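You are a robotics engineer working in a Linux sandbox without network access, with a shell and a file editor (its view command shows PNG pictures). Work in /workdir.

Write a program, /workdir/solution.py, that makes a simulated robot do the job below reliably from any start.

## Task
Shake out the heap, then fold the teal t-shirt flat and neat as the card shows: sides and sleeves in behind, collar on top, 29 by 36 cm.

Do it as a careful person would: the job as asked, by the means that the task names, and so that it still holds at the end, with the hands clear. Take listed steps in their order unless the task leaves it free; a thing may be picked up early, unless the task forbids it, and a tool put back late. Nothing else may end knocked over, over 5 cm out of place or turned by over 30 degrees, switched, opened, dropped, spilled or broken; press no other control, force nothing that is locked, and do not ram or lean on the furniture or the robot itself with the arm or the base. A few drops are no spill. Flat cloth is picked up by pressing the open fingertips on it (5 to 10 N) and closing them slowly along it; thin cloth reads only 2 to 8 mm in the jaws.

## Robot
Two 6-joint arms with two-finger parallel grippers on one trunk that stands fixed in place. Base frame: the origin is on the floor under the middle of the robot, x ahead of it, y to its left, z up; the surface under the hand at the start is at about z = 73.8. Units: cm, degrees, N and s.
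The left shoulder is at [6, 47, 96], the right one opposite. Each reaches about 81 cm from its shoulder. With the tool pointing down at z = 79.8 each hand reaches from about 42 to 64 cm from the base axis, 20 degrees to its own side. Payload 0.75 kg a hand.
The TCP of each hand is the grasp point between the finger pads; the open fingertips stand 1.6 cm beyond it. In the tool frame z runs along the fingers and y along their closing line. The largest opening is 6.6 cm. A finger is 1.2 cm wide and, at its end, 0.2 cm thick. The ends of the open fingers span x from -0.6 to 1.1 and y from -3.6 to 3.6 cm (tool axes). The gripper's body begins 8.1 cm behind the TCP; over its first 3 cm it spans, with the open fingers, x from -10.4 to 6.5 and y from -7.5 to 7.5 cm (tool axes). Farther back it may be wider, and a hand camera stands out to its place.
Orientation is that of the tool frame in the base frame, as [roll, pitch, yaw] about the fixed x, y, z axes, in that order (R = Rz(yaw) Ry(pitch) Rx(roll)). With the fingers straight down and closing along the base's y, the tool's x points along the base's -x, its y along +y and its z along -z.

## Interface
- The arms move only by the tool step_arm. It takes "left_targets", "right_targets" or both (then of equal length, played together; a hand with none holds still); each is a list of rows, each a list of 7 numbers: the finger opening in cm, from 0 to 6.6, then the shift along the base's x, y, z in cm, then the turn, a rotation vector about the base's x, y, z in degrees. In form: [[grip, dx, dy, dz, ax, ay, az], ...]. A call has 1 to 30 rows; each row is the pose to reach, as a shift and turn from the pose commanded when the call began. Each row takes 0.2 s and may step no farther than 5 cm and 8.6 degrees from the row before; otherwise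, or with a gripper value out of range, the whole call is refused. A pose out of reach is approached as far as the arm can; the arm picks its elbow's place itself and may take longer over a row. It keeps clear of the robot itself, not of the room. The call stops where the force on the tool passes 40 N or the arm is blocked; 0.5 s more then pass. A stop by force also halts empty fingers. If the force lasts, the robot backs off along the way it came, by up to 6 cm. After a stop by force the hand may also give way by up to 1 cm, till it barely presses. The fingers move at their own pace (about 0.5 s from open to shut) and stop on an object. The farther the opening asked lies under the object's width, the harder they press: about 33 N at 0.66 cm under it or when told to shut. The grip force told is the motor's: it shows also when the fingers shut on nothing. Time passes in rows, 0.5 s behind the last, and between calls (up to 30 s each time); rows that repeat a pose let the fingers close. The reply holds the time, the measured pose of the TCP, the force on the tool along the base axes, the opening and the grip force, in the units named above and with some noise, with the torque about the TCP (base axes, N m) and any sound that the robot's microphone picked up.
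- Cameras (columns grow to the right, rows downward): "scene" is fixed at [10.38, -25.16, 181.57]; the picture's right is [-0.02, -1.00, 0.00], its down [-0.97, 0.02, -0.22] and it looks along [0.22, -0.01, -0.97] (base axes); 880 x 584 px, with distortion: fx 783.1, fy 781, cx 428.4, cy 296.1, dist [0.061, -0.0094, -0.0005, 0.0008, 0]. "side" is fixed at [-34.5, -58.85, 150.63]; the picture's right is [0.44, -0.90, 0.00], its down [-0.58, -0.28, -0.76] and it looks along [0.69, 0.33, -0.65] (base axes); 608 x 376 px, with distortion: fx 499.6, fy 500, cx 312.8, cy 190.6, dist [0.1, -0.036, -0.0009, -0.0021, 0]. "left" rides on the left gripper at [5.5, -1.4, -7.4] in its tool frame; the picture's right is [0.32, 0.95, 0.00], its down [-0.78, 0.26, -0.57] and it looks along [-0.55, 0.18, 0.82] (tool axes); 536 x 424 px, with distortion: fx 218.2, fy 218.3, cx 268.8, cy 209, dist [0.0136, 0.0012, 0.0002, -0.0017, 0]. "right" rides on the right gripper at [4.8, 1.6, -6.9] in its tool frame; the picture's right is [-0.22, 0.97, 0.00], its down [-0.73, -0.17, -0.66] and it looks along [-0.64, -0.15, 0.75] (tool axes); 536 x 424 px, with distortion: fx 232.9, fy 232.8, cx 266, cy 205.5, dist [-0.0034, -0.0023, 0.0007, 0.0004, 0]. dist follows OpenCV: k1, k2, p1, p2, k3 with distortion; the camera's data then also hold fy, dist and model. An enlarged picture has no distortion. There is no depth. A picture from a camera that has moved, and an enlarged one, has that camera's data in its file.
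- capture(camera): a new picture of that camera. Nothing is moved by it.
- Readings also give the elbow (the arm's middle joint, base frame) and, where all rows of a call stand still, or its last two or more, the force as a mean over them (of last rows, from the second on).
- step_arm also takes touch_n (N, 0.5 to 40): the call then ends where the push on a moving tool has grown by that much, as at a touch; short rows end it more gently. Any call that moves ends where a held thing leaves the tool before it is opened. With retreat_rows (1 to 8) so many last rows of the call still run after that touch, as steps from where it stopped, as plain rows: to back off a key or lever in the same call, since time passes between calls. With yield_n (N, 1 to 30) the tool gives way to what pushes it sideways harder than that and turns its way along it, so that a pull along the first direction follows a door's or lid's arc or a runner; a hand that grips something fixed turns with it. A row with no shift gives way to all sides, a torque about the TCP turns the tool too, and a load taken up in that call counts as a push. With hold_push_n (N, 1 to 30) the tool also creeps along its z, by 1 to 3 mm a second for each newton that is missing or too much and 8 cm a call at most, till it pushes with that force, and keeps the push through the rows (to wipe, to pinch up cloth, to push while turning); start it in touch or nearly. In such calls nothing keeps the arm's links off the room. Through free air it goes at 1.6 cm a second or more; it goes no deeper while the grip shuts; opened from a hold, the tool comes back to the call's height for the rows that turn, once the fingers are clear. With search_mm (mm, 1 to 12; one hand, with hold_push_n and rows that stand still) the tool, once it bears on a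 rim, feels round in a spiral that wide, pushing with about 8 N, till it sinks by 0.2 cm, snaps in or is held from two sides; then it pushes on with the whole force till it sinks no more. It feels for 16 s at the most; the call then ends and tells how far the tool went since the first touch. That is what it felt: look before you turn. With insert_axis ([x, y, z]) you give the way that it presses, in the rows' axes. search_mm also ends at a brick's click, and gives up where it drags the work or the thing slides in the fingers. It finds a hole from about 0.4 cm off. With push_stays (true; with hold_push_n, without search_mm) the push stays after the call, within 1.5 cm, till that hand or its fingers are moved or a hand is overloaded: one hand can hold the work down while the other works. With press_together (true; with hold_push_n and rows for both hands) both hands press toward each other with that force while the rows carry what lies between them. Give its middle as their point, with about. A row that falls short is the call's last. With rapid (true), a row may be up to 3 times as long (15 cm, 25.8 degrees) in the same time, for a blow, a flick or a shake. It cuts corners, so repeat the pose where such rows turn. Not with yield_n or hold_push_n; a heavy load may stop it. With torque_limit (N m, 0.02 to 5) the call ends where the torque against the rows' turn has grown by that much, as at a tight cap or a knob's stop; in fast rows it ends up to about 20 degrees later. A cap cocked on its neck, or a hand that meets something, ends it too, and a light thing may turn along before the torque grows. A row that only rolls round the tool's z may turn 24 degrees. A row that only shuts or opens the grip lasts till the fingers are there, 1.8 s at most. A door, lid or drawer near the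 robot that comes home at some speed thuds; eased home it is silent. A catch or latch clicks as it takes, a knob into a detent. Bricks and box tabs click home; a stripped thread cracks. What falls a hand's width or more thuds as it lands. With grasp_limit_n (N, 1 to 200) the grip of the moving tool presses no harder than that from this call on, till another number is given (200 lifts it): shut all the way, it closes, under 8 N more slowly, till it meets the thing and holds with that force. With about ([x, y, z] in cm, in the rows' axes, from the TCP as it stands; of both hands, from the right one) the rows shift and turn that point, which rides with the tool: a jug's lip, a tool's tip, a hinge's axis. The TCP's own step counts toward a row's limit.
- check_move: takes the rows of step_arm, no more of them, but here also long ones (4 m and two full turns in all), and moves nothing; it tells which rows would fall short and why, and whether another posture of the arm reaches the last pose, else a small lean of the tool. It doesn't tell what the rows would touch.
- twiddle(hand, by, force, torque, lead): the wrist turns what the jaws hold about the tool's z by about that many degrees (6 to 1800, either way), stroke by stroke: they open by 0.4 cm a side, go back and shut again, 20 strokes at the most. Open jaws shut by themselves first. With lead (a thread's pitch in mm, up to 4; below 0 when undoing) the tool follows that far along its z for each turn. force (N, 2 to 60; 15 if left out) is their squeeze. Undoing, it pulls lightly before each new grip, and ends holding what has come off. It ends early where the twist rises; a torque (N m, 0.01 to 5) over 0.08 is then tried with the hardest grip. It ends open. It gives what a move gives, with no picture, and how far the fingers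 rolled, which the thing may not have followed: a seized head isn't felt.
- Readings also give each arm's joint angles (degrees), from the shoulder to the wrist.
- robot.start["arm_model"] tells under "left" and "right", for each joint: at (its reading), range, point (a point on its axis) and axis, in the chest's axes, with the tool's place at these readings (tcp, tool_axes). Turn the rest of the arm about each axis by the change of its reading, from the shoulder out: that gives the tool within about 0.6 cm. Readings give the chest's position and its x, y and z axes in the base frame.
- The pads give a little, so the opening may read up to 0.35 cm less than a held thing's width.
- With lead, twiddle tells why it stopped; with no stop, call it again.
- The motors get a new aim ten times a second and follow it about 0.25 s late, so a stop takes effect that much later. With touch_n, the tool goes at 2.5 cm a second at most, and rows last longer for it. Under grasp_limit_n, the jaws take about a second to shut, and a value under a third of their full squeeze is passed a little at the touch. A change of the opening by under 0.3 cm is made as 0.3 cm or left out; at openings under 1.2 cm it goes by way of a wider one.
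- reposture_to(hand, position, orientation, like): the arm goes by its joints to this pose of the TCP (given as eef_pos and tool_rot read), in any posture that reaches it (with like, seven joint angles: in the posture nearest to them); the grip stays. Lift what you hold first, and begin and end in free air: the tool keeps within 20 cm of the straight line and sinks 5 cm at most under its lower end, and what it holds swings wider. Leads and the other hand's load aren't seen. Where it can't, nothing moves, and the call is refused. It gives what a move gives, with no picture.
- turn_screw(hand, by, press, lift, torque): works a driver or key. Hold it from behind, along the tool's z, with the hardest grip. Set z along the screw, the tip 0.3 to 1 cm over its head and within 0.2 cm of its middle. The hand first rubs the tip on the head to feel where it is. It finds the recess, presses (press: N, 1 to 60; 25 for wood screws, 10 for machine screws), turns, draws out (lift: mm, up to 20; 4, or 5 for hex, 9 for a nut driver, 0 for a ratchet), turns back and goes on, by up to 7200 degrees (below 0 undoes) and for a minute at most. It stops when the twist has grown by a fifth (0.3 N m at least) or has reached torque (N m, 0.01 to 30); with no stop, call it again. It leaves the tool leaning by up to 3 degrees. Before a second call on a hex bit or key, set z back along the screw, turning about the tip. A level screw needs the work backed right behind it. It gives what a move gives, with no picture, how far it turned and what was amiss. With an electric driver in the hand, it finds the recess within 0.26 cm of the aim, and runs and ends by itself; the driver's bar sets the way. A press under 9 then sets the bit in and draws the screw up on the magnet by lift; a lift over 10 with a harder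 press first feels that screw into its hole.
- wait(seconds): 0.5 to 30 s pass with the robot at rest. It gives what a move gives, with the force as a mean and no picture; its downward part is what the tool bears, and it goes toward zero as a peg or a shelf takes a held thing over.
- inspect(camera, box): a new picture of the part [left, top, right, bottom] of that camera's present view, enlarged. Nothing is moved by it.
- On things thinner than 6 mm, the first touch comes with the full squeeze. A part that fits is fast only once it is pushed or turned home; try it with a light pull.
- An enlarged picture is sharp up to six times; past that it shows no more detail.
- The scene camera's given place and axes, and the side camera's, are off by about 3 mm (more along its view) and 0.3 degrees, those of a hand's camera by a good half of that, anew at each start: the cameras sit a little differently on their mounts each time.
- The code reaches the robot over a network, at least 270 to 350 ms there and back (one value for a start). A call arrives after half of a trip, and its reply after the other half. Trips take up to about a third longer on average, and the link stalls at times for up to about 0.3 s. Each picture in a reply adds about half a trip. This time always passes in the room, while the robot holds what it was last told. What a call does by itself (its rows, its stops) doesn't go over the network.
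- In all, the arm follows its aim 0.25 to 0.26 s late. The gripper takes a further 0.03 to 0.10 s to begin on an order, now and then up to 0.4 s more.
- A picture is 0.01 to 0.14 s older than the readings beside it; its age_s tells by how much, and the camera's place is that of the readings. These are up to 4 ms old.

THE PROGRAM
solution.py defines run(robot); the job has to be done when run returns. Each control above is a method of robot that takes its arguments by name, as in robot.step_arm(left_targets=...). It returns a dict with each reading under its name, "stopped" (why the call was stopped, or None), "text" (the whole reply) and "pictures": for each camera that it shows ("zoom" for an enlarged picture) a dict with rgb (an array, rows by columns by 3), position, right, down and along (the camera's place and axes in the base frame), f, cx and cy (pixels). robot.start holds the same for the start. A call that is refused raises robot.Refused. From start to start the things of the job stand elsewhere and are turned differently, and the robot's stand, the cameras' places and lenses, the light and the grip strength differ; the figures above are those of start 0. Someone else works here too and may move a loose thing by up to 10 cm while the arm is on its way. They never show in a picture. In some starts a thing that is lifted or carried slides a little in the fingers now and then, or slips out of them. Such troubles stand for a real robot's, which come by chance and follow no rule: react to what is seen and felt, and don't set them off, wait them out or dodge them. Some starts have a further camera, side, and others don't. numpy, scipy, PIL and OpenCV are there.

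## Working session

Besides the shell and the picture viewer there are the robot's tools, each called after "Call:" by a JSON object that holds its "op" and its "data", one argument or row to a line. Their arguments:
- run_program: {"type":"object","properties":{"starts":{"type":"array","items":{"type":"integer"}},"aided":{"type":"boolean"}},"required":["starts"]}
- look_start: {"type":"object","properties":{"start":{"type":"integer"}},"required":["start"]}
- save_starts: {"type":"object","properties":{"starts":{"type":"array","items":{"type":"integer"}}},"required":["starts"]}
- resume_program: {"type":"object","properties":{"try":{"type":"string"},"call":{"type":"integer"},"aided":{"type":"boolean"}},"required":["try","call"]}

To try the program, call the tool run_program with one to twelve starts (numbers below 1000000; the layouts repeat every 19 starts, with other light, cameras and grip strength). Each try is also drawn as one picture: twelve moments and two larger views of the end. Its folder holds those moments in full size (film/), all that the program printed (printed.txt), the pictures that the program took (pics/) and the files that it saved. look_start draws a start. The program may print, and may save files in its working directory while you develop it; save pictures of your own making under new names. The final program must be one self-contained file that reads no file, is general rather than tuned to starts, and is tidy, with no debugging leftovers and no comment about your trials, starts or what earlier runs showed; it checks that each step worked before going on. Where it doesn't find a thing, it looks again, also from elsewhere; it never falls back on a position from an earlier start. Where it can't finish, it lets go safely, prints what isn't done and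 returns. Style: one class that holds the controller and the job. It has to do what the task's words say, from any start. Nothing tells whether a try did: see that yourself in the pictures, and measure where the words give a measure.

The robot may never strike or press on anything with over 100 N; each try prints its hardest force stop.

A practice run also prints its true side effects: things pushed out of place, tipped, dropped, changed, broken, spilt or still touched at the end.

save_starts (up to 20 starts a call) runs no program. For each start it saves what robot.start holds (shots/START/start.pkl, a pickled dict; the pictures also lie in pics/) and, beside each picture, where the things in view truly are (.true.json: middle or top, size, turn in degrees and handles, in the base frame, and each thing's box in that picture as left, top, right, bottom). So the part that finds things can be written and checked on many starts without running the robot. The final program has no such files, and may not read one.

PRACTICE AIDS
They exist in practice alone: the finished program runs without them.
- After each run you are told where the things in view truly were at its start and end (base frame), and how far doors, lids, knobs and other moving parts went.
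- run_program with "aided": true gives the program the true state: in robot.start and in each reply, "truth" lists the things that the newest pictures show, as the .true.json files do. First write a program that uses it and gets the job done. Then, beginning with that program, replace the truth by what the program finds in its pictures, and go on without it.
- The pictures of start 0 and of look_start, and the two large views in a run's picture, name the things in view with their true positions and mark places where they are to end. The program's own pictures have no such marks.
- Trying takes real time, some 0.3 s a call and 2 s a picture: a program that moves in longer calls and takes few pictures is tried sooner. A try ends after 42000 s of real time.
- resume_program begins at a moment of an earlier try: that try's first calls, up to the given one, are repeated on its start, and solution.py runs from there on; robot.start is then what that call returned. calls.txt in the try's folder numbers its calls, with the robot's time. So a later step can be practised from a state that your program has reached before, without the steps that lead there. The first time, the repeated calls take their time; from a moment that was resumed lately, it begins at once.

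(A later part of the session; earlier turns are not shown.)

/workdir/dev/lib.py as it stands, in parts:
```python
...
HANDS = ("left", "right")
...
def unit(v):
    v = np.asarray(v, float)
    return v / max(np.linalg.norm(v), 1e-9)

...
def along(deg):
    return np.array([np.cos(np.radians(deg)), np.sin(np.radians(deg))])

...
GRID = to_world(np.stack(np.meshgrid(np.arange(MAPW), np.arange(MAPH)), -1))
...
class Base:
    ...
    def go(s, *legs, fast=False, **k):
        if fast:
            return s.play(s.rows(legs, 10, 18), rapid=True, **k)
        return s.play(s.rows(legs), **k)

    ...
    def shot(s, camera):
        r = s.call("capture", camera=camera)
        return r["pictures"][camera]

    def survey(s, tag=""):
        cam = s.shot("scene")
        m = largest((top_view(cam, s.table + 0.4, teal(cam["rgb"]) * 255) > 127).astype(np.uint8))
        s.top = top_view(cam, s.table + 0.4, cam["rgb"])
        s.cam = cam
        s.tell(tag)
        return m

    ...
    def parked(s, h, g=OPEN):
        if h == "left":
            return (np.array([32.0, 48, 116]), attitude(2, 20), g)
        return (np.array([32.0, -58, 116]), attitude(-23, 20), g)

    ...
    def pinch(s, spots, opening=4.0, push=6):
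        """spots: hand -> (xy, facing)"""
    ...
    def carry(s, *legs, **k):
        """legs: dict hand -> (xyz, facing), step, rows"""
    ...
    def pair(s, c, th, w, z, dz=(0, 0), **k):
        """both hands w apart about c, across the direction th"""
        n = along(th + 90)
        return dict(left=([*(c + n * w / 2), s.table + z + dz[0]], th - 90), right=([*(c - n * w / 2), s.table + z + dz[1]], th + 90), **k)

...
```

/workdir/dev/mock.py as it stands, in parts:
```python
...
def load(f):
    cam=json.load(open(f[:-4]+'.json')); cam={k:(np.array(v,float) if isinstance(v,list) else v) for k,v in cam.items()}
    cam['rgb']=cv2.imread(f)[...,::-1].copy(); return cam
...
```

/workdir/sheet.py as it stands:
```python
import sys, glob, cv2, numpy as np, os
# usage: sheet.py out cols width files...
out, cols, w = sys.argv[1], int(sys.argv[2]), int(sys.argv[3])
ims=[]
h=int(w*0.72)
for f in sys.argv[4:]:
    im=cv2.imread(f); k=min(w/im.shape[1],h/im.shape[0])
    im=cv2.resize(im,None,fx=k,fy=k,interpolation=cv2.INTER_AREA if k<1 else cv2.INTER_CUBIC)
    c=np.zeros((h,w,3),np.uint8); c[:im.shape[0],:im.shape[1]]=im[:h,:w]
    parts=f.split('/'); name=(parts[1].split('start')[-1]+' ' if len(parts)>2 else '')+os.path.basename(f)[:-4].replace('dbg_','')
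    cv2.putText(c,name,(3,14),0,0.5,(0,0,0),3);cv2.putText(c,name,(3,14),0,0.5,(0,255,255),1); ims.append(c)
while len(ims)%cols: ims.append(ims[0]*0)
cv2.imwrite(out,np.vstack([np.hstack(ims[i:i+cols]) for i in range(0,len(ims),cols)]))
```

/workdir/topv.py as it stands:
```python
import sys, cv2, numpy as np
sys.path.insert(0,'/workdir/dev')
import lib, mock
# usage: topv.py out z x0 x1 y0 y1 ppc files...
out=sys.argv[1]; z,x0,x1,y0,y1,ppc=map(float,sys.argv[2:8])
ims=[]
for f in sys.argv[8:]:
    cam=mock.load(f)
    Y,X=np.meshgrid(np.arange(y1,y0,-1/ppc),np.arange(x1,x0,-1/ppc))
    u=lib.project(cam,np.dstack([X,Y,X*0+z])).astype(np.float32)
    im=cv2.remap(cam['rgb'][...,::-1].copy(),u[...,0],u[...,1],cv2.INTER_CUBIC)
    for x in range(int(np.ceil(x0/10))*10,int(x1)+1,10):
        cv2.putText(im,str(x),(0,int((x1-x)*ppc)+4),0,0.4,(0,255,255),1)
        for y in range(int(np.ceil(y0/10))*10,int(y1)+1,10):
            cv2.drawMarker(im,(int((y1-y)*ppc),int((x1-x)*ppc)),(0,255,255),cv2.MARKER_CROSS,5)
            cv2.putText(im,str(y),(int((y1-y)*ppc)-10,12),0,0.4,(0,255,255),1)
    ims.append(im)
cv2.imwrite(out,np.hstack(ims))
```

View /workdir/view/a.png

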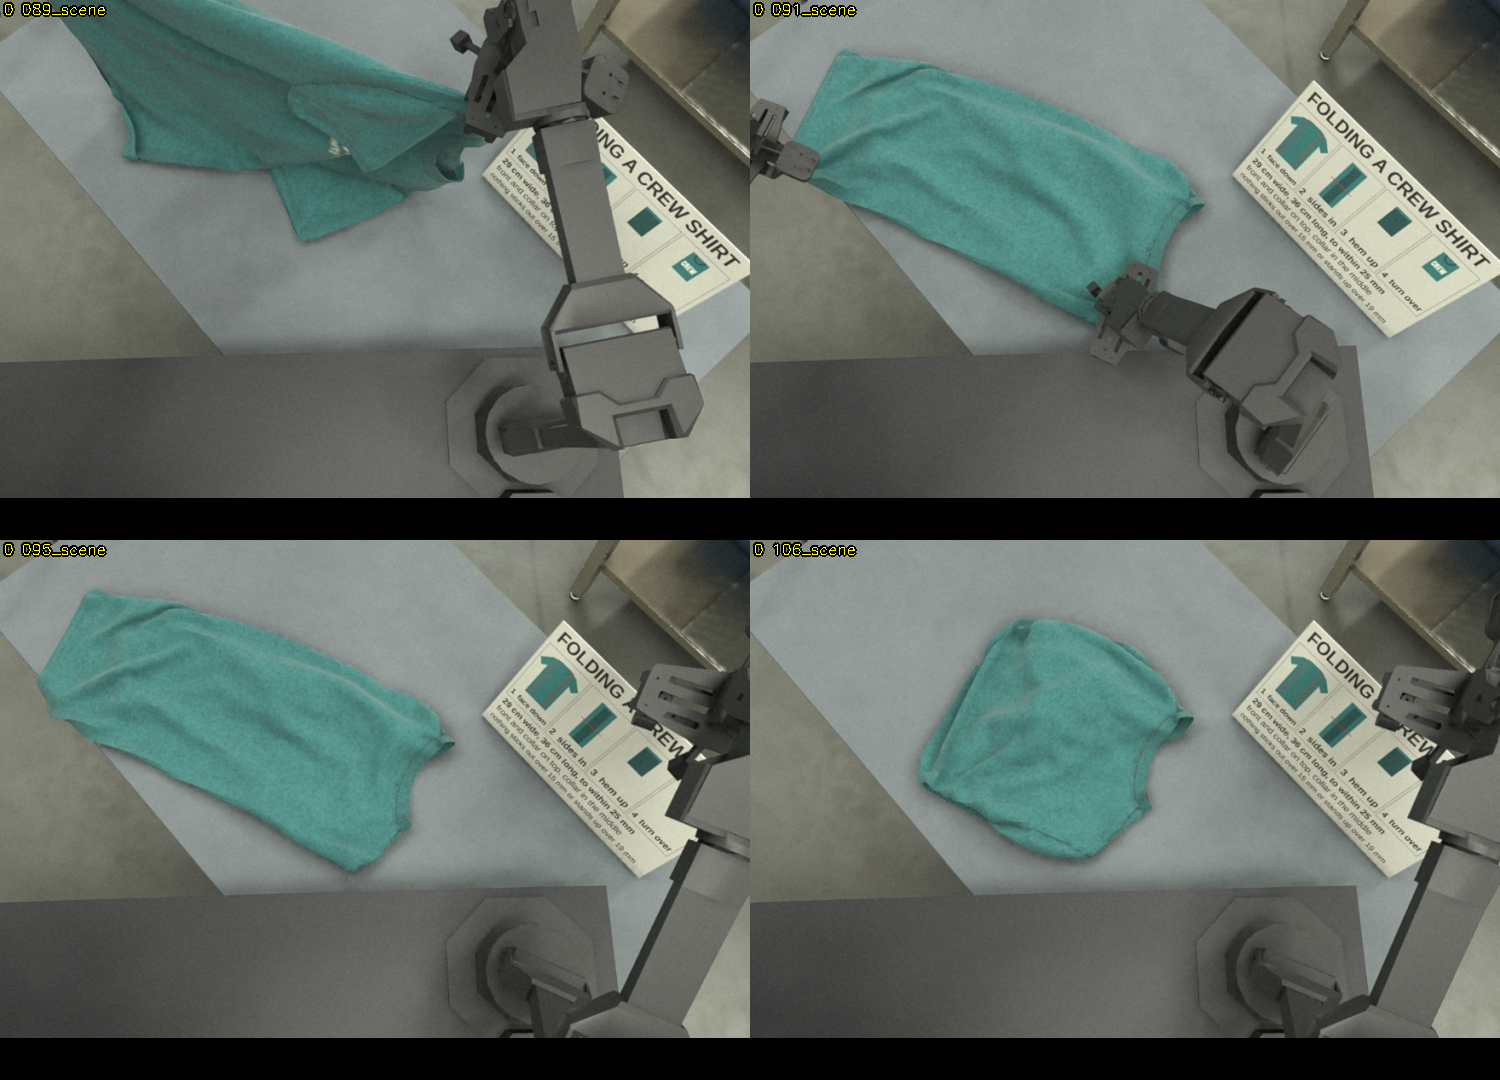

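```bash
cd /workdir; cat >> dev/lib.py <<'EOF'

    def let_go(s, out=2.0, g=3.5):
        n = unit((s.p["left"] - s.p["right"]) * [1, 1, 0])
        s.go({"left": (s.p["left"] + 0.2 * n, None, g), "right": (s.p["right"] - 0.2 * n, None, g)}, {"rows": 1})
        s.carry({"left": (s.p["left"] + out * n + [0, 0, 2], None), "right": (s.p["right"] - out * n + [0, 0, 2], None), "step": 3},
                {h: ([*(s.p[h] + 0.1 * (s.shoulder[h] - s.p[h]))[:2], s.table + 27], None) for h in HANDS})
        s.go({h: s.parked(h) for h in HANDS}, fast=True)
EOF
cat > dev/e12.py <<'EOF'

def run(robot):
    s = Base(robot)
    th = 12; d = along(th); c = np.array([25, -14.])
    P = lambda a, z, w=46.5, **k: s.pair(c + a * d, th, w, z, **k)
    s.carry(P(-2, 73), {"rows": 2}, P(6, 69, step=3), P(47, 28, step=5), P(49, 20, 45, step=4), P(45, 9, 43, step=4))
    s.let_go()
    m = s.survey("laid")
    pts = GRID[m > 0]; n = along(th + 90)
    u = pts @ d; u0 = u.min() + 35.5
    v = (pts @ n)[abs(u - u0) < 1]
    print("width", v.max() - v.min())
    s.pinch({"left": (u0 * d + (v.max() - 1.8) * n, th - 90), "right": (u0 * d + (v.min() + 1.8) * n, th + 90)}, 3.5)
    w = v.max() - v.min() - 3.6
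    c0 = u0 * d + (v.max() + v.min()) / 2 * n
    legs = [s.pair(c0 - 2 * d, th, w + 1, 10, step=4), s.pair(c0 - 8 * d, th, w + 4, 40)]
    th = 27; d = along(th); c = np.array([29, -16.])
    s.carry(*legs, P(-4, 41, w + 4), {"rows": 2}, P(4, 34, w + 4, step=3), P(30, 9, w + 3, step=4), P(35, 3.5, w + 1, step=3), P(36, 2.2, w, step=1))
    s.let_go()
    s.survey("half"); s.shot("side")
EOF
cat dev/lib.py dev/e12.py > solution.py; python3 dev/mock.py 007_start0 4 | grep -E "MOCK|UNRE|Error|width"
```

```text
width 46.89670027779239
```

Call:
{"op": "resume_program", "data": {
  "try": "007_start0",
  "call": 32,
  "aided": true
}}

```text
start 0: the program ran to its end; ended at 117 s after 15 calls; force stops 0; side effects: none; picture: runs/013_start0/film.png
truly, at the start (base frame, cm): teal t-shirt middle [35.5, -13.3, 78.2], its own corners (two of the hem, then the upper outer ends) [[42.1, -20.0, 74.2], [33.3, -13.7, 74.0], [50.2, -11.4, 75.0], [35.3, -22.4, 74.0]], the middle of its top edge [30.8, -2.9, 74.3], 12% lying open; folding card middle [37.9, -62.9, 83.7], turned -141.0 degrees
truly, at the end (base frame, cm): teal t-shirt middle [43.7, -3.4, 72.3], its own corners (two of the hem, then the upper outer ends) [[69.8, -27.4, 74.0], [34.9, 1.7, 75.1], [38.1, 17.1, 51.1], [47.2, -26.7, 74.0]], the middle of its top edge [26.7, 2.9, 74.0], 46% lying open; folding card middle [37.9, -62.9, 83.7], turned -141.0 degrees
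 -2.8] F [1.0, 0.7, -0.7] w 3.45 gf 0.1
#4 step_arm real 4/76 t=89.9 | l [31.47, 49.22, 116.24] err [-0.5  1.2  0.2] F [0.4, 0.9, -0.7] w 6.60 gf 0.0 | r [31.89, -58.97, 115.36] err [-0.1 -1.  -0.6] F [-0.5, -0.6, -0.9] w 6.55 gf 0.0
#5 capture real 2/78
   TRUTH laid [[70.5, -27.1, 77.8], [60.4, 14.4, 76.4], [39.5, 14.7, 74.0], [51.9, -34.1, 74.1]] neck [36.8, -9.8, 74.4] open 0.57 top 79.8
width 48.956951324668886
UNREACHABLE level right [ 75.25870267 -26.42363282]
#6 step_arm real 6/84 t=93.5 | l [63.97, 19.8, 78.54] err [-1.5  1.   0.9] F [0.7, -1.0, 1.3] w 3.52 gf 0.1 | r [73.43, -27.32, 76.52] err [-0.8 -0.6 -1. ] F [-4.3, -0.7, 2.5] w 3.45 gf 0.0
#7 step_arm real 16/100 t=95.0 | l [66.28, 19.17, 76.0] err [0.8 0.4 0.1] F [-10.4, 5.9, 11.3] w 3.45 gf 0.0 | r [74.78, -26.76, 76.01] err [ 0.5 -0.   0.2] F [-4.8, -1.1, 5.1] w 3.45 gf 0.0 right hand out of reach, approached as far as the arm can: row 3 (row 3: joint 2 at its end (1 is at the shoulder); short by 0.0 cm and 0.0 degrees)
#8 step_arm real 45/145 t=99.2 | l [66.39, 18.3, 76.07] err [ 0.1 -0.9  0.5] F [0.2, 0.3, 13.3] w 0.20 gf 33.3 | r [74.81, -26.35, 75.95] err [0.  0.4 0.3] F [1.4, 1.1, 4.1] w 0.25 gf 33.3 right hand out of reach, approached as far as the arm can: row 7 (row 7: joint 2 at its end (1 is at the shoulder); short by 0.3 cm and 0.0 degrees)
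#9 step_arm real 64/209 t=106.1 | l [23.29, 8.57, 103.16] err [-0.4 -0.4 -2.1] F [2.8, -4.5, 0.5] w 0.20 gf 32.8 | r [45.87, -34.76, 105.22] err [-0.2  0.2 -0.1] F [-1.9, 0.2, -1.6] w 0.23 gf 33.0
#10 step_arm real 36/246 t=109.7 | l [50.06, 20.2, 75.82] err [-0.7 -0.4 -0.2] F [-5.8, 2.1, 14.8] w 0.20 gf 33.1 | r [71.16, -20.3, 75.87] err [-0.2 -0.4 -0.1] F [-2.0, 0.2, 3.7] w 0.23 gf 32.9
#11 step_arm real 14/260 t=111.1 | l [50.04, 20.06, 75.72] err [-0.6 -0.7 -0.3] F [-3.2, 0.4, 14.4] w 3.40 gf 0.0 | r [71.43, -20.11, 76.32] err [-0.  -0.1  0.3] F [-2.1, -0.1, 6.2] w 3.45 gf 0.0
#12 step_arm real 17/277 t=113.2 | l [46.0, 23.66, 98.19] err [-0.2  0.3 -2.6] F [0.9, 0.0, -1.4] w 3.50 gf 0.1 | r [64.96, -22.89, 98.56] err [ 0.  -0.2 -2.2] F [0.6, 0.4, -1.2] w 3.52 gf 0.0
#13 step_arm real 4/281 t=115.7 | l [31.79, 48.13, 114.49] err [-0.2  0.1 -1.5] F [0.2, 0.7, -1.5] w 6.60 gf 0.1 | r [32.32, -58.18, 115.3] err [ 0.3 -0.2 -0.7] F [0.0, -0.9, -1.0] w 6.60 gf 0.0
#14 capture real 1/282
   TRUTH half [[69.8, -27.4, 74.0], [34.9, 1.7, 75.1], [38.1, 17.1, 51.1], [47.2, -26.7, 74.0]] neck [26.7, 2.9, 74.0] open 0.46 top 76.8
#15 capture real 1/283
```

```bash
cd /workdir; grep -E "TRUTH|approach|STOP" runs/013_start0/printed.txt | cut -c1-400; python3 topv.py view/a.png 74.3 15 85 -50 30 9 $(ls runs/013_start0/pics/*scene.png | tail -2); tail -3 runs/013_start0/calls.txt
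```

```text
   TRUTH laid [[70.5, -27.1, 77.8], [60.4, 14.4, 76.4], [39.5, 14.7, 74.0], [51.9, -34.1, 74.1]] neck [36.8, -9.8, 74.4] open 0.57 top 79.8
#7 step_arm real 16/100 t=95.0 | l [66.28, 19.17, 76.0] err [0.8 0.4 0.1] F [-10.4, 5.9, 11.3] w 3.45 gf 0.0 | r [74.78, -26.76, 76.01] err [ 0.5 -0.   0.2] F [-4.8, -1.1, 5.1] w 3.45 gf 0.0 right hand out of reach, approached as far as the arm can: row 3 (row 3: joint 2 at its end (1 is at the shoulder); short by 0.0 cm and 0.0 degrees)
#8 step_arm real 45/145 t=99.2 | l [66.39, 18.3, 76.07] err [ 0.1 -0.9  0.5] F [0.2, 0.3, 13.3] w 0.20 gf 33.3 | r [74.81, -26.35, 75.95] err [0.  0.4 0.3] F [1.4, 1.1, 4.1] w 0.25 gf 33.3 right hand out of reach, approached as far as the arm can: row 7 (row 7: joint 2 at its end (1 is at the shoulder); short by 0.3 cm and 0.0 degrees)
   TRUTH half [[69.8, -27.4, 74.0], [34.9, 1.7, 75.1], [38.1, 17.1, 51.1], [47.2, -26.7, 74.0]] neck [26.7, 2.9, 74.0] open 0.46 top 76.8
45 115.7 s step_arm
46 116.0 s capture
47 116.7 s capture
```

View /workdir/view/a.png

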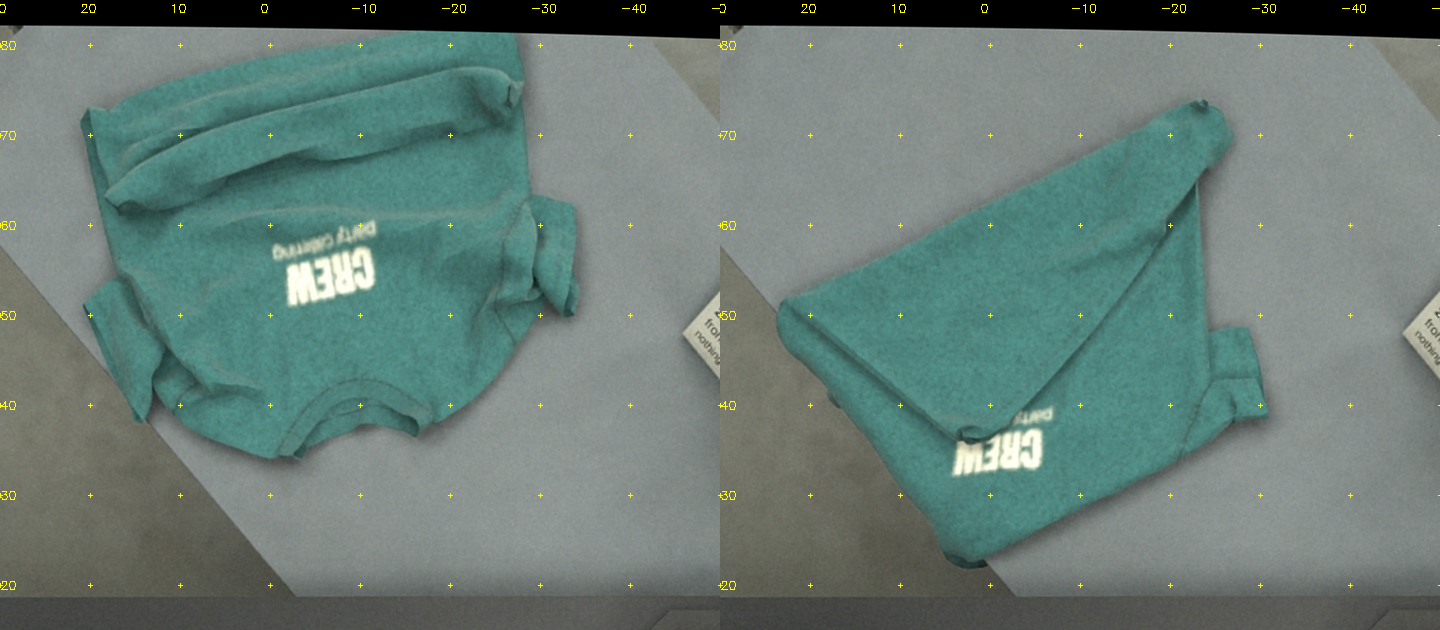

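```bash
cd /workdir; python3 - <<'EOF'
t=open('/workdir/dev/e12.py').read()
t=t.replace('''s.carry(P(-2, 73), {"rows": 2}, P(6, 69, step=3), P(47, 28, step=5), P(49, 20, 45, step=4), P(45, 9, 43, step=4))''','''s.carry(P(-4, 68), {"rows": 2}, P(1, 63, step=3), P(46, 19, 45, step=5), P(49, 13, 42, step=3))''')
t=t.replace("th = 27; d = along(th); c = np.array([29, -16.])","th = 25; d = along(th); c = np.array([28, -15.])").replace("P(-4, 41, w + 4)","P(-3, 39, w + 4)")
open('/workdir/dev/e12.py','w').write(t)
EOF
cat dev/lib.py dev/e12.py > solution.py
```

```text
(no output)
```

Call:
{"op": "resume_program", "data": {
  "try": "007_start0",
  "call": 32,
  "aided": true
}}

```text
start 0: the program ran to its end; ended at 114 s after 15 calls; force stops 0; side effects: none; picture: runs/014_start0/film.png
truly, at the start (base frame, cm): teal t-shirt middle [35.5, -13.3, 78.2], its own corners (two of the hem, then the upper outer ends) [[42.1, -20.0, 74.2], [33.3, -13.7, 74.0], [50.2, -11.4, 75.0], [35.3, -22.4, 74.0]], the middle of its top edge [30.8, -2.9, 74.3], 12% lying open; folding card middle [37.9, -62.9, 83.7], turned -141.0 degrees
truly, at the end (base frame, cm): teal t-shirt middle [46.7, -7.1, 73.9], its own corners (two of the hem, then the upper outer ends) [[47.5, -33.6, 74.0], [28.7, 5.8, 71.5], [32.3, 11.6, 60.1], [53.9, -35.9, 74.1]], the middle of its top edge [29.3, -15.6, 74.0], 49% lying open; folding card middle [37.9, -62.9, 83.7], turned -141.0 degrees
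 gf 33.0
#2 step_arm real 10/54 t=85.6 | l [66.94, 17.86, 87.65] err [-1.6  0.9  0.9] F [1.8, -0.2, 0.9] w 3.52 gf 0.1 | r [76.46, -25.05, 85.67] err [-0.9 -0.5 -1.1] F [-4.4, -1.3, 1.4] w 3.45 gf 0.0
#3 step_arm real 7/60 t=87.2 | l [61.49, 21.04, 100.4] err [-0.8  1.1 -0.4] F [3.9, -1.7, 0.9] w 3.52 gf 0.1 | r [69.64, -27.43, 97.73] err [-0.6 -0.6 -3.1] F [0.4, 0.5, -1.0] w 3.45 gf 0.1
#4 step_arm real 1/62 t=89.5 | l [31.44, 49.21, 116.18] err [-0.6  1.2  0.2] F [0.2, 0.7, -0.7] w 6.60 gf 0.0 | r [31.94, -58.98, 115.35] err [-0.1 -1.  -0.7] F [-0.4, -0.6, -0.8] w 6.60 gf 0.0
#5 capture real 1/63
   TRUTH laid [[79.8, -26.0, 76.6], [67.8, 16.3, 74.9], [36.4, 10.8, 60.2], [41.2, -35.1, 74.0]] neck [22.0, -12.5, 74.1] open 0.73 top 78.4
width 46.96995069652378
#6 step_arm real 2/65 t=93.1 | l [49.88, 16.02, 79.04] err [-1.4  1.1  1.1] F [0.8, -1.3, 1.4] w 3.52 gf 0.1 | r [59.82, -28.09, 77.62] err [-0.4 -0.6 -0.3] F [0.2, 0.7, 1.2] w 3.50 gf 0.0
#7 step_arm real 14/79 t=95.4 | l [51.29, 15.11, 75.67] err [ 0.   0.1 -0.5] F [-3.9, 2.9, 8.2] w 3.50 gf 0.0 | r [60.43, -27.52, 75.63] err [ 0.2 -0.1 -0.6] F [-4.9, -2.2, 9.4] w 3.50 gf 0.8
#8 step_arm real 27/106 t=98.0 | l [51.55, 14.94, 75.67] err [ 0.3 -0.2  0.4] F [-0.5, 0.1, 9.6] w 0.15 gf 33.0 | r [60.57, -27.37, 75.63] err [0.1 0.1 0.4] F [-5.0, -0.9, 9.9] w 0.23 gf 32.6
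#9 step_arm real 55/161 t=104.9 | l [46.41, 19.13, 80.22] err [-0.6  0.  -0.7] F [-2.9, 2.9, 0.2] w 0.12 gf 33.1 | r [65.77, -21.91, 80.03] err [-0.6  0.4 -0.9] F [-4.4, -2.1, -0.6] w 0.23 gf 32.5
#10 step_arm real 17/178 t=106.7 | l [50.94, 19.7, 75.8] err [-0.5 -0.2 -0.2] F [-4.0, 1.6, 5.6] w 0.15 gf 33.1 | r [69.73, -19.25, 75.88] err [-0.1  0.2 -0.1] F [0.3, -0.5, 6.7] w 0.20 gf 33.0
#11 step_arm real 14/192 t=108.0 | l [51.12, 19.93, 75.74] err [-0.3 -0.1 -0.3] F [-2.9, 1.3, 3.9] w 3.55 gf 0.0 | r [70.1, -19.08, 76.56] err [0.2 0.5 0.6] F [2.4, 1.8, 6.4] w 3.42 gf 0.1
#12 step_arm real 16/208 t=110.0 | l [47.09, 22.88, 98.71] err [ 0.2  0.1 -2.1] F [-0.1, -0.3, -0.7] w 3.55 gf 0.0 | r [63.59, -22.03, 98.62] err [ 0.1  0.3 -2.2] F [2.2, 1.7, -1.2] w 3.50 gf 0.0
#13 step_arm real 1/209 t=112.4 | l [32.35, 47.96, 115.51] err [ 0.4 -0.  -0.5] F [1.2, 0.0, 0.7] w 6.60 gf 0.0 | r [32.28, -57.74, 115.03] err [ 0.3  0.3 -1. ] F [0.0, 0.2, -1.3] w 6.60 gf 0.1
#14 capture real 1/211
   TRUTH half [[47.5, -33.6, 74.0], [28.7, 5.8, 71.5], [32.3, 11.6, 60.1], [53.9, -35.9, 74.1]] neck [29.3, -15.6, 74.0] open 0.49 top 78.0
#15 capture real 1/211
```

```bash
cd /workdir; grep -E "approach|STOP" runs/014_start0/printed.txt | cut -c1-400; python3 topv.py view/a.png 74.3 15 85 -50 30 9 $(ls runs/014_start0/pics/*scene.png | tail -2); tail -3 runs/014_start0/calls.txt
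```

```text
45 112.4 s step_arm
46 112.8 s capture
47 113.3 s capture
```

View /workdir/view/a.png

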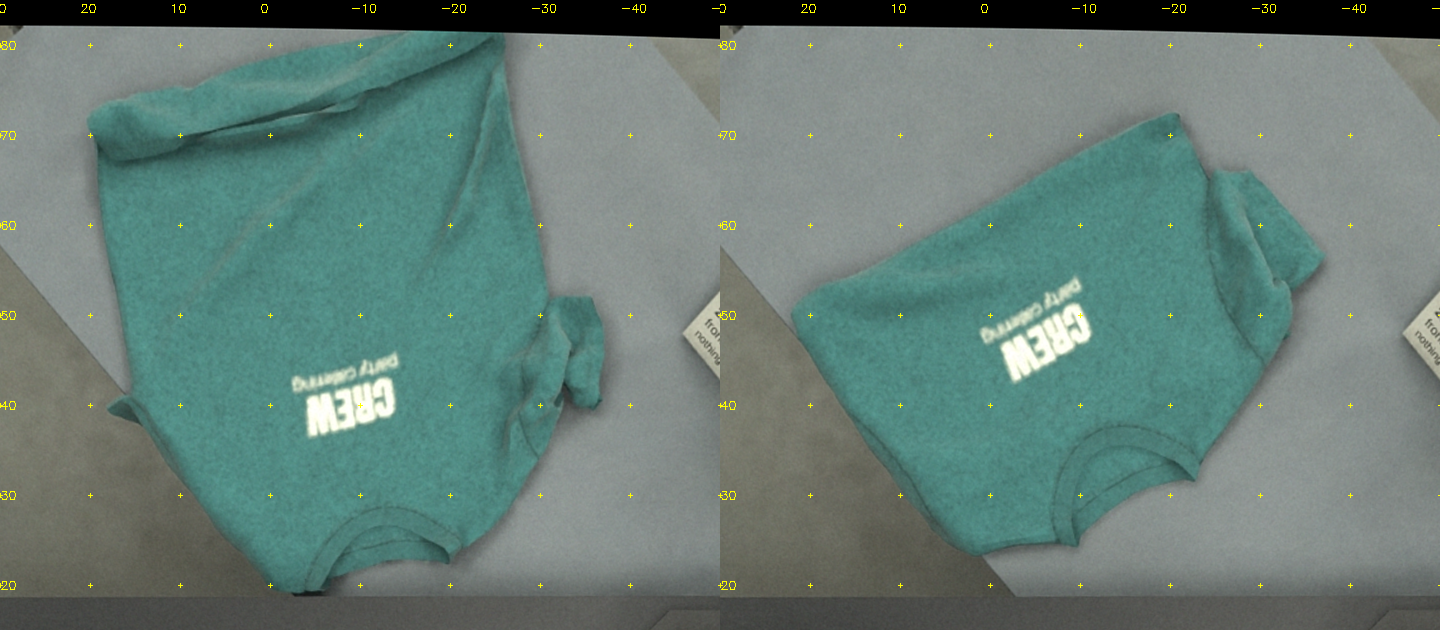

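```bash
cd /workdir; cat > dev/e13.py <<'EOF'

def run(robot):
    s = Base(robot)
    th = 12; d = along(th)
    P = lambda a, z, w=46.5, **k: s.pair(c + a * along(th), th, w, z, **k)
    m = s.survey("laid")
    pts = GRID[m > 0]; n = along(th + 90)
    u = pts @ d; u0 = u.min() + 33
    v = (pts @ n)[abs(u - u0) < 1]
    s.pinch({"left": (u0 * d + (v.max() - 2.2) * n, th - 90), "right": (u0 * d + (v.min() + 2.2) * n, th + 90)}, 3.5)
    w = v.max() - v.min() - 4.4
    c0 = u0 * d + (v.max() + v.min()) / 2 * n
    legs = [s.pair(c0 - 2 * d, th, w + 1, 10, step=4), s.pair(c0 - 8 * d, th, w + 4, 40)]
    th = 25; d = along(th); c = np.array([30, -15.]); n = along(th + 90)
    s.carry(*legs, P(-3, 37, w + 4), {"rows": 2}, P(4, 32, w + 4, step=3), P(28, 9, w + 3, step=4), P(33, 3.5, w + 1, step=3), P(34, 2.4, w, step=1))
    s.let_go()
    m = s.survey("half")
    pts = GRID[m > 0]; u = pts @ d; v = pts @ n
    band = abs(u - u.max() + 5) < 1
    v0 = (v[band].max() + v[band].min()) / 2 + 14.5
    u1 = u[abs(v - v0) < 1].max()
    w = 26.5
    B = (u1 - 1.8) * d + v0 * n; A = B - w * d
    print("A", A, "B", B)
    s.pinch({"left": (B, th - 180), "right": (A, th)}, 5)
    c = (A + B) / 2; th -= 90
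    legs = [P(0, 10, w + 1, step=3), P(10, 35, w + 2.5), P(15, 55, w + 2.5)]
    th = -20; c = np.array([35, -4.])
    s.carry(*legs, P(0, 56, w + 2.5), P(0, 52, w + 2.5, step=8), P(0, 58, w + 2.5, step=8), {"rows": 2})
    s.survey("hang"); s.shot("side")
    s.carry(P(0, 53, w + 2.5), P(4, 49, w + 2.5, step=3), P(10, 46, w + 2.5, step=3), P(30, 30.5, w + 2.5, step=4), P(29, 28, w + 2.5, step=3))
    s.survey("turn")
    s.carry(P(21, 25, w + 2.5, step=4), P(6, 11, w + 2, step=4), P(1, 4, w + 1, step=3), P(0, 2.8, w, step=1))
    s.let_go()
    s.survey("done"); s.shot("side")
EOF
cat dev/lib.py dev/e13.py > solution.py; python3 dev/mock.py 014_start0 5 | grep -E "MOCK|UNRE|Error|^A"
```

```text
A [29.07700297  1.87854173] B [53.09415933 13.07792566]
   MOCK short left 2 [53.5 13.3 83.8] [-35.  33.  99.  33.   0.  87.]
   MOCK short left 14 [ 48.2   5.8 129.4] [ -44.    6.   80. -180.    2.  -96.]
   MOCK short left 8 [ 57.4   3.3 113.2] [-40.  25.  73.  -0.   2.  70.]
   MOCK short left 4 [55.   4.1 94.1] [ -41.   33.   88. -180.    4. -111.]
   MOCK short left 5 [52.6  4.9 91.8] [ -42.   31.   92. -180.    1. -112.]
   MOCK short left 6 [50.2  5.7 89.5] [-43.  30.  95.  -0.   3.  67.]
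```

Call:
{"op": "resume_program", "data": {
  "try": "014_start0",
  "call": 36,
  "aided": true
}}

```text
start 0: the program ran to its end; ended at 147 s after 24 calls; force stops 0; side effects: none; picture: runs/015_start0/film.png
truly, at the start (base frame, cm): teal t-shirt middle [35.5, -13.3, 78.2], its own corners (two of the hem, then the upper outer ends) [[42.1, -20.0, 74.2], [33.3, -13.7, 74.0], [50.2, -11.4, 75.0], [35.3, -22.4, 74.0]], the middle of its top edge [30.8, -2.9, 74.3], 12% lying open; folding card middle [37.9, -62.9, 83.7], turned -141.0 degrees
truly, at the end (base frame, cm): teal t-shirt middle [50.4, -4.1, 75.5], its own corners (two of the hem, then the upper outer ends) [[44.2, 1.3, 74.0], [60.5, 6.2, 75.2], [47.3, -13.2, 74.1], [45.4, -9.1, 73.9]], the middle of its top edge [41.0, -24.9, 74.0], 33% lying open; folding card middle [37.9, -62.9, 83.7], turned -141.0 degrees
gf 0.3 | r [31.53, 1.36, 75.72] err [ 0.3  0.1 -0.5] F [-0.8, -2.0, 11.1] w 4.92 gf 0.4
#13 step_arm real 48/327 t=126.8 | l [55.53, 12.48, 76.14] err [-0.  -0.3  0.6] F [-0.2, 0.8, 2.7] w 0.93 gf 1.6 | r [31.65, 1.47, 75.7] err [0.1 0.1 0.4] F [0.3, 2.6, 4.9] w 1.20 gf 0.0 STOPPED stopped in row 6 (right hand): the held thing left the tool; the commanded pose is now the measured one stopped in row 6 (right hand): the held thing left the tool; the commanded pose is now the measured one
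#14 step_arm real 26/354 t=128.9 | l [55.1, 11.94, 80.55] err [ 15.1   2.3 -51.3] F [0.6, -1.8, -2.9] w 0.38 gf 23.7 | r [31.38, 0.81, 80.92] err [  1.3  18.4 -50.9] F [2.5, 0.9, -1.9] w 0.33 gf 20.5 left hand out of reach, approached as far as the arm can: row 4 (row 4: joint 6 at its end (1 is at the shoulder); short by 0.4 cm and 6.0 degrees)
#15 capture real 5/359
   TRUTH hang [[42.2, -33.5, 74.0], [29.4, 6.5, 71.2], [36.0, 14.4, 66.6], [51.0, -32.1, 75.9]] neck [31.3, -12.8, 74.4] open 0.45 top 81.0
#16 capture real 7/365
#17 step_arm real 56/422 t=135.7 | l [58.44, 2.02, 113.42] err [-8.8  2.3 11.6] F [-1.9, -0.1, 0.7] w 0.38 gf 23.2 | r [49.78, -23.52, 112.47] err [-7.5  4.  10.7] F [-2.6, -0.1, -2.5] w 0.33 gf 20.6 left hand out of reach, approached as far as the arm can: row 18 (row 18: the arm can't take that pose from this posture; short by 2.2 cm and 4.0 degrees)
#18 capture real 3/425
   TRUTH turn [[45.3, 1.6, 74.1], [61.0, 3.4, 82.7], [52.6, -13.9, 93.5], [46.3, -9.5, 74.2]] neck [49.0, -27.3, 95.8] open 0.12 top 113.6
#19 step_arm real 42/468 t=140.6 | l [39.89, 8.93, 77.87] err [0.4 0.5 1.3] F [-1.0, -3.9, 1.9] w 0.35 gf 22.6 | r [30.62, -16.82, 77.34] err [ 0.2 -0.4  0.7] F [1.8, 3.5, 1.3] w 0.33 gf 20.6
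#20 step_arm real 14/481 t=141.9 | l [40.69, 9.83, 77.61] err [1.1 1.2 1. ] F [0.7, -0.5, 0.0] w 3.45 gf 0.0 | r [30.53, -17.36, 77.08] err [ 0.1 -0.7  0.5] F [-0.3, 0.1, 0.0] w 3.52 gf 0.2
#21 step_arm real 14/496 t=143.8 | l [37.12, 13.96, 100.19] err [ 0.9  1.5 -0.6] F [-0.9, -0.6, -1.4] w 3.45 gf 0.1 | r [28.42, -21.02, 100.48] err [ 0.5 -1.3 -0.3] F [0.8, -0.1, -1.6] w 3.52 gf 0.1
#22 step_arm real 2/497 t=146.2 | l [33.24, 49.09, 116.51] err [1.2 1.1 0.5] F [0.6, 0.3, -1.9] w 6.60 gf 0.0 | r [32.11, -58.78, 116.72] err [ 0.1 -0.8  0.7] F [-1.4, 0.6, -1.4] w 6.60 gf 0.1
#23 capture real 1/498
   TRUTH done [[44.2, 1.3, 74.0], [60.5, 6.2, 75.2], [47.3, -13.2, 74.1], [45.4, -9.1, 73.9]] neck [41.0, -24.9, 74.0] open 0.33 top 80.7
#24 capture real 1/499
```

```bash
cd /workdir; grep -E "TRUTH|approach|STOP" runs/015_start0/printed.txt | cut -c1-400; python3 sheet.py view/a.png 3 600 $(ls runs/015_start0/pics/*.png | tail -6)
```

```text
   TRUTH laid [[79.8, -26.0, 76.6], [67.8, 16.3, 74.9], [36.4, 10.8, 60.2], [41.2, -35.1, 74.0]] neck [22.0, -12.5, 74.1] open 0.73 top 78.4
   TRUTH half [[44.1, -34.7, 74.0], [26.8, 4.2, 70.8], [35.3, 13.4, 61.6], [52.6, -32.8, 76.0]] neck [32.4, -14.7, 74.6] open 0.47 top 77.0
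#13 step_arm real 48/327 t=126.8 | l [55.53, 12.48, 76.14] err [-0.  -0.3  0.6] F [-0.2, 0.8, 2.7] w 0.93 gf 1.6 | r [31.65, 1.47, 75.7] err [0.1 0.1 0.4] F [0.3, 2.6, 4.9] w 1.20 gf 0.0 STOPPED stopped in row 6 (right hand): the held thing left the tool; the commanded pose is now the measured one stopped in row 6 (right hand): the held thing left the tool; the commanded pose is now the measured o
#14 step_arm real 26/354 t=128.9 | l [55.1, 11.94, 80.55] err [ 15.1   2.3 -51.3] F [0.6, -1.8, -2.9] w 0.38 gf 23.7 | r [31.38, 0.81, 80.92] err [  1.3  18.4 -50.9] F [2.5, 0.9, -1.9] w 0.33 gf 20.5 left hand out of reach, approached as far as the arm can: row 4 (row 4: joint 6 at its end (1 is at the shoulder); short by 0.4 cm and 6.0 degrees)
   TRUTH hang [[42.2, -33.5, 74.0], [29.4, 6.5, 71.2], [36.0, 14.4, 66.6], [51.0, -32.1, 75.9]] neck [31.3, -12.8, 74.4] open 0.45 top 81.0
#17 step_arm real 56/422 t=135.7 | l [58.44, 2.02, 113.42] err [-8.8  2.3 11.6] F [-1.9, -0.1, 0.7] w 0.38 gf 23.2 | r [49.78, -23.52, 112.47] err [-7.5  4.  10.7] F [-2.6, -0.1, -2.5] w 0.33 gf 20.6 left hand out of reach, approached as far as the arm can: row 18 (row 18: the arm can't take that pose from this posture; short by 2.2 cm and 4.0 degrees)
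   TRUTH turn [[45.3, 1.6, 74.1], [61.0, 3.4, 82.7], [52.6, -13.9, 93.5], [46.3, -9.5, 74.2]] neck [49.0, -27.3, 95.8] open 0.12 top 113.6
   TRUTH done [[44.2, 1.3, 74.0], [60.5, 6.2, 75.2], [47.3, -13.2, 74.1], [45.4, -9.1, 73.9]] neck [41.0, -24.9, 74.0] open 0.33 top 80.7
```

View /workdir/view/a.png

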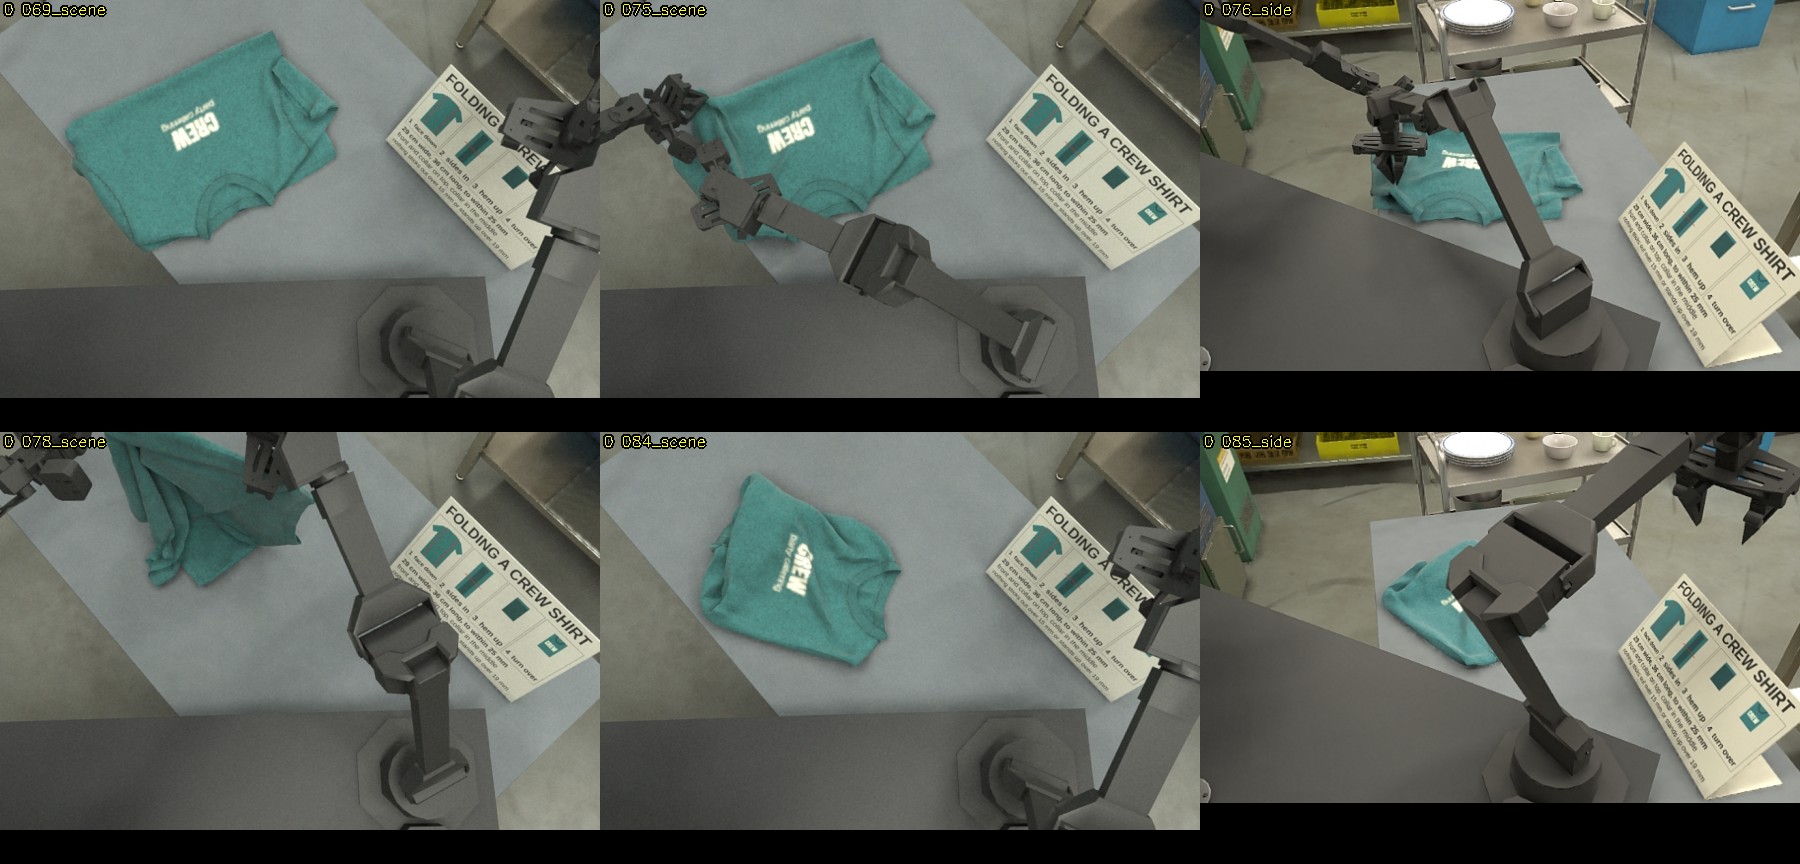

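```bash
cd /workdir; python3 -c "
import pickle,pprint;d=pickle.load(open('shots/0/start.pkl','rb'));pprint.pprint(d['arm_model']['left'],width=200)
for i in range(19):
    d=pickle.load(open('shots/%d/start.pkl'%i,'rb')); print(i,d['chest position'],[d['arm_model'][h]['joints'][0]['point'] for h in ('left','right')] if 'joints' in d['arm_model']['left'] else '', list(d['pictures']))
"; grep -n "" runs/015_start0/calls.txt | sed -n 36,50p | tr '\n' ';'; sed -n 3,6p runs/015_start0/printed.txt; python3 topv.py view/a.png 74.5 18 75 -45 28 13 runs/015_start0/pics/069_scene.png
```

```text
{'at': [57.21, 43.94, 0.0, 32.05, 0.03, 105.1, 56.86],
 'axis': [[0.0, 0.0, -1.0], [0.8407, 0.5415, 0.0], [0.0, 0.0, 0.0], [0.8407, 0.5415, 0.0], [-0.5254, 0.8157, -0.242], [0.8408, 0.5414, -0.0005], [0.0108, -0.0159, 0.9998]],
 'point': [[6.0, 47.0, -4.8], [6.0, 47.0, 0.0], [6.0, 47.0, 0.0], [19.6, 25.89, 17.47], [30.1, 9.58, 22.31], [35.36, 1.42, 24.73], [35.25, 1.59, 14.25]],
 'range': [[-175.0, 175.0], [-104.0, 70.0], [0.0, 0.0], [2.0, 178.0], [-175.0, 175.0], [-105.0, 126.0], [-175.0, 175.0]],
 'slides': [False, False, False, False, False, False, False],
 'tcp': [35.15, 1.74, 4.76],
 'tool_axes': [[-0.9999, 0.0054, 0.0101], [0.0056, 0.9999, 0.0158], [-0.0101, 0.0159, -0.9998]]}
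0 [-0.0, 0.01, 95.99]  ['scene', 'right', 'left', 'side']
1 [0.0, 0.01, 96.01]  ['scene', 'right', 'left', 'side']
2 [0.0, 0.0, 96.01]  ['scene', 'right', 'left', 'side']
3 [-0.0, -0.0, 95.99]  ['scene', 'right', 'left', 'side']
4 [-0.0, 0.01, 95.98]  ['scene', 'right', 'left', 'side']
5 [0.01, 0.01, 96.0]  ['scene', 'right', 'left', 'side']
6 [0.0, 0.01, 96.01]  ['scene', 'right', 'left', 'side']
7 [0.02, -0.01, 96.0]  ['scene', 'right', 'left', 'side']
8 [0.01, 0.0, 96.0]  ['scene', 'right', 'left', 'side']
9 [0.0, 0.01, 96.0]  ['scene', 'right', 'left', 'side']
10 [0.01, 0.01, 96.01]  ['scene', 'right', 'left', 'side']
11 [-0.0, -0.01, 96.0]  ['scene', 'right', 'left', 'side']
12 [0.0, -0.02, 96.02]  ['scene', 'right', 'left', 'side']
13 [-0.01, 0.01, 95.98]  ['scene', 'right', 'left', 'side']
14 [0.01, 0.0, 96.0]  ['scene', 'right', 'left', 'side']
15 [0.01, -0.01, 96.01]  ['scene', 'right', 'left', 'side']
16 [0.0, 0.0, 95.99]  ['scene', 'right', 'left', 'side']
17 [0.01, 0.0, 96.01]  ['scene', 'right', 'left', 'side']
18 [-0.02, -0.02, 96.01]  ['scene', 'right', 'left', 'side']
36:36 89.5 s step_arm;37:37 89.9 s capture;38:38 93.2 s step_arm;39:39 95.5 s step_arm;40:40 103.3 s step_arm;41:41 110.2 s step_arm;42:42 111.8 s step_arm;43:43 113.0 s step_arm;44:44 115.0 s step_arm;45:45 117.4 s step_arm;46:46 117.8 s capture;47:47 121.2 s step_arm;48:48 123.5 s step_arm;49:49 126.8 s step_arm;50:50 128.9 s step_arm;#2 step_arm real 2/3 t=93.2 | l [48.25, 13.84, 78.89] err [-0.6 -0.3  1. ] F [0.5, -0.8, 1.2] w 3.52 gf 0.1 | r [57.06, -27.18, 78.38] err [-0.7  0.5  0.5] F [-0.1, 0.3, 1.6] w 3.50 gf 0.0
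#3 step_arm real 13/16 t=95.5 | l [48.66, 13.85, 75.71] err [-0.2 -0.3 -0.5] F [-4.5, 3.1, 9.1] w 3.50 gf 0.1 | r [57.79, -27.53, 75.66] err [ 0.   0.2 -0.5] F [-5.6, -1.4, 7.9] w 3.52 gf 0.5
#4 step_arm real 80/96 t=103.3 | l [48.94, 13.78, 75.7] err [ 0.3 -0.1  0.4] F [-3.4, 2.3, 10.3] w 0.53 gf 4.8 | r [58.04, -27.49, 75.62] err [0.2 0.  0.4] F [-4.2, -0.9, 10.7] w 0.23 gf 32.8
#5 step_arm real 67/164 t=110.2 | l [48.62, 18.63, 78.5] err [-0.4  0.2 -0.6] F [-2.6, 2.2, 1.2] w 0.25 gf 33.0 | r [67.09, -22.07, 77.99] err [-0.7 -0.2 -1.1] F [-5.0, -1.7, 1.0] w 0.23 gf 33.1
```

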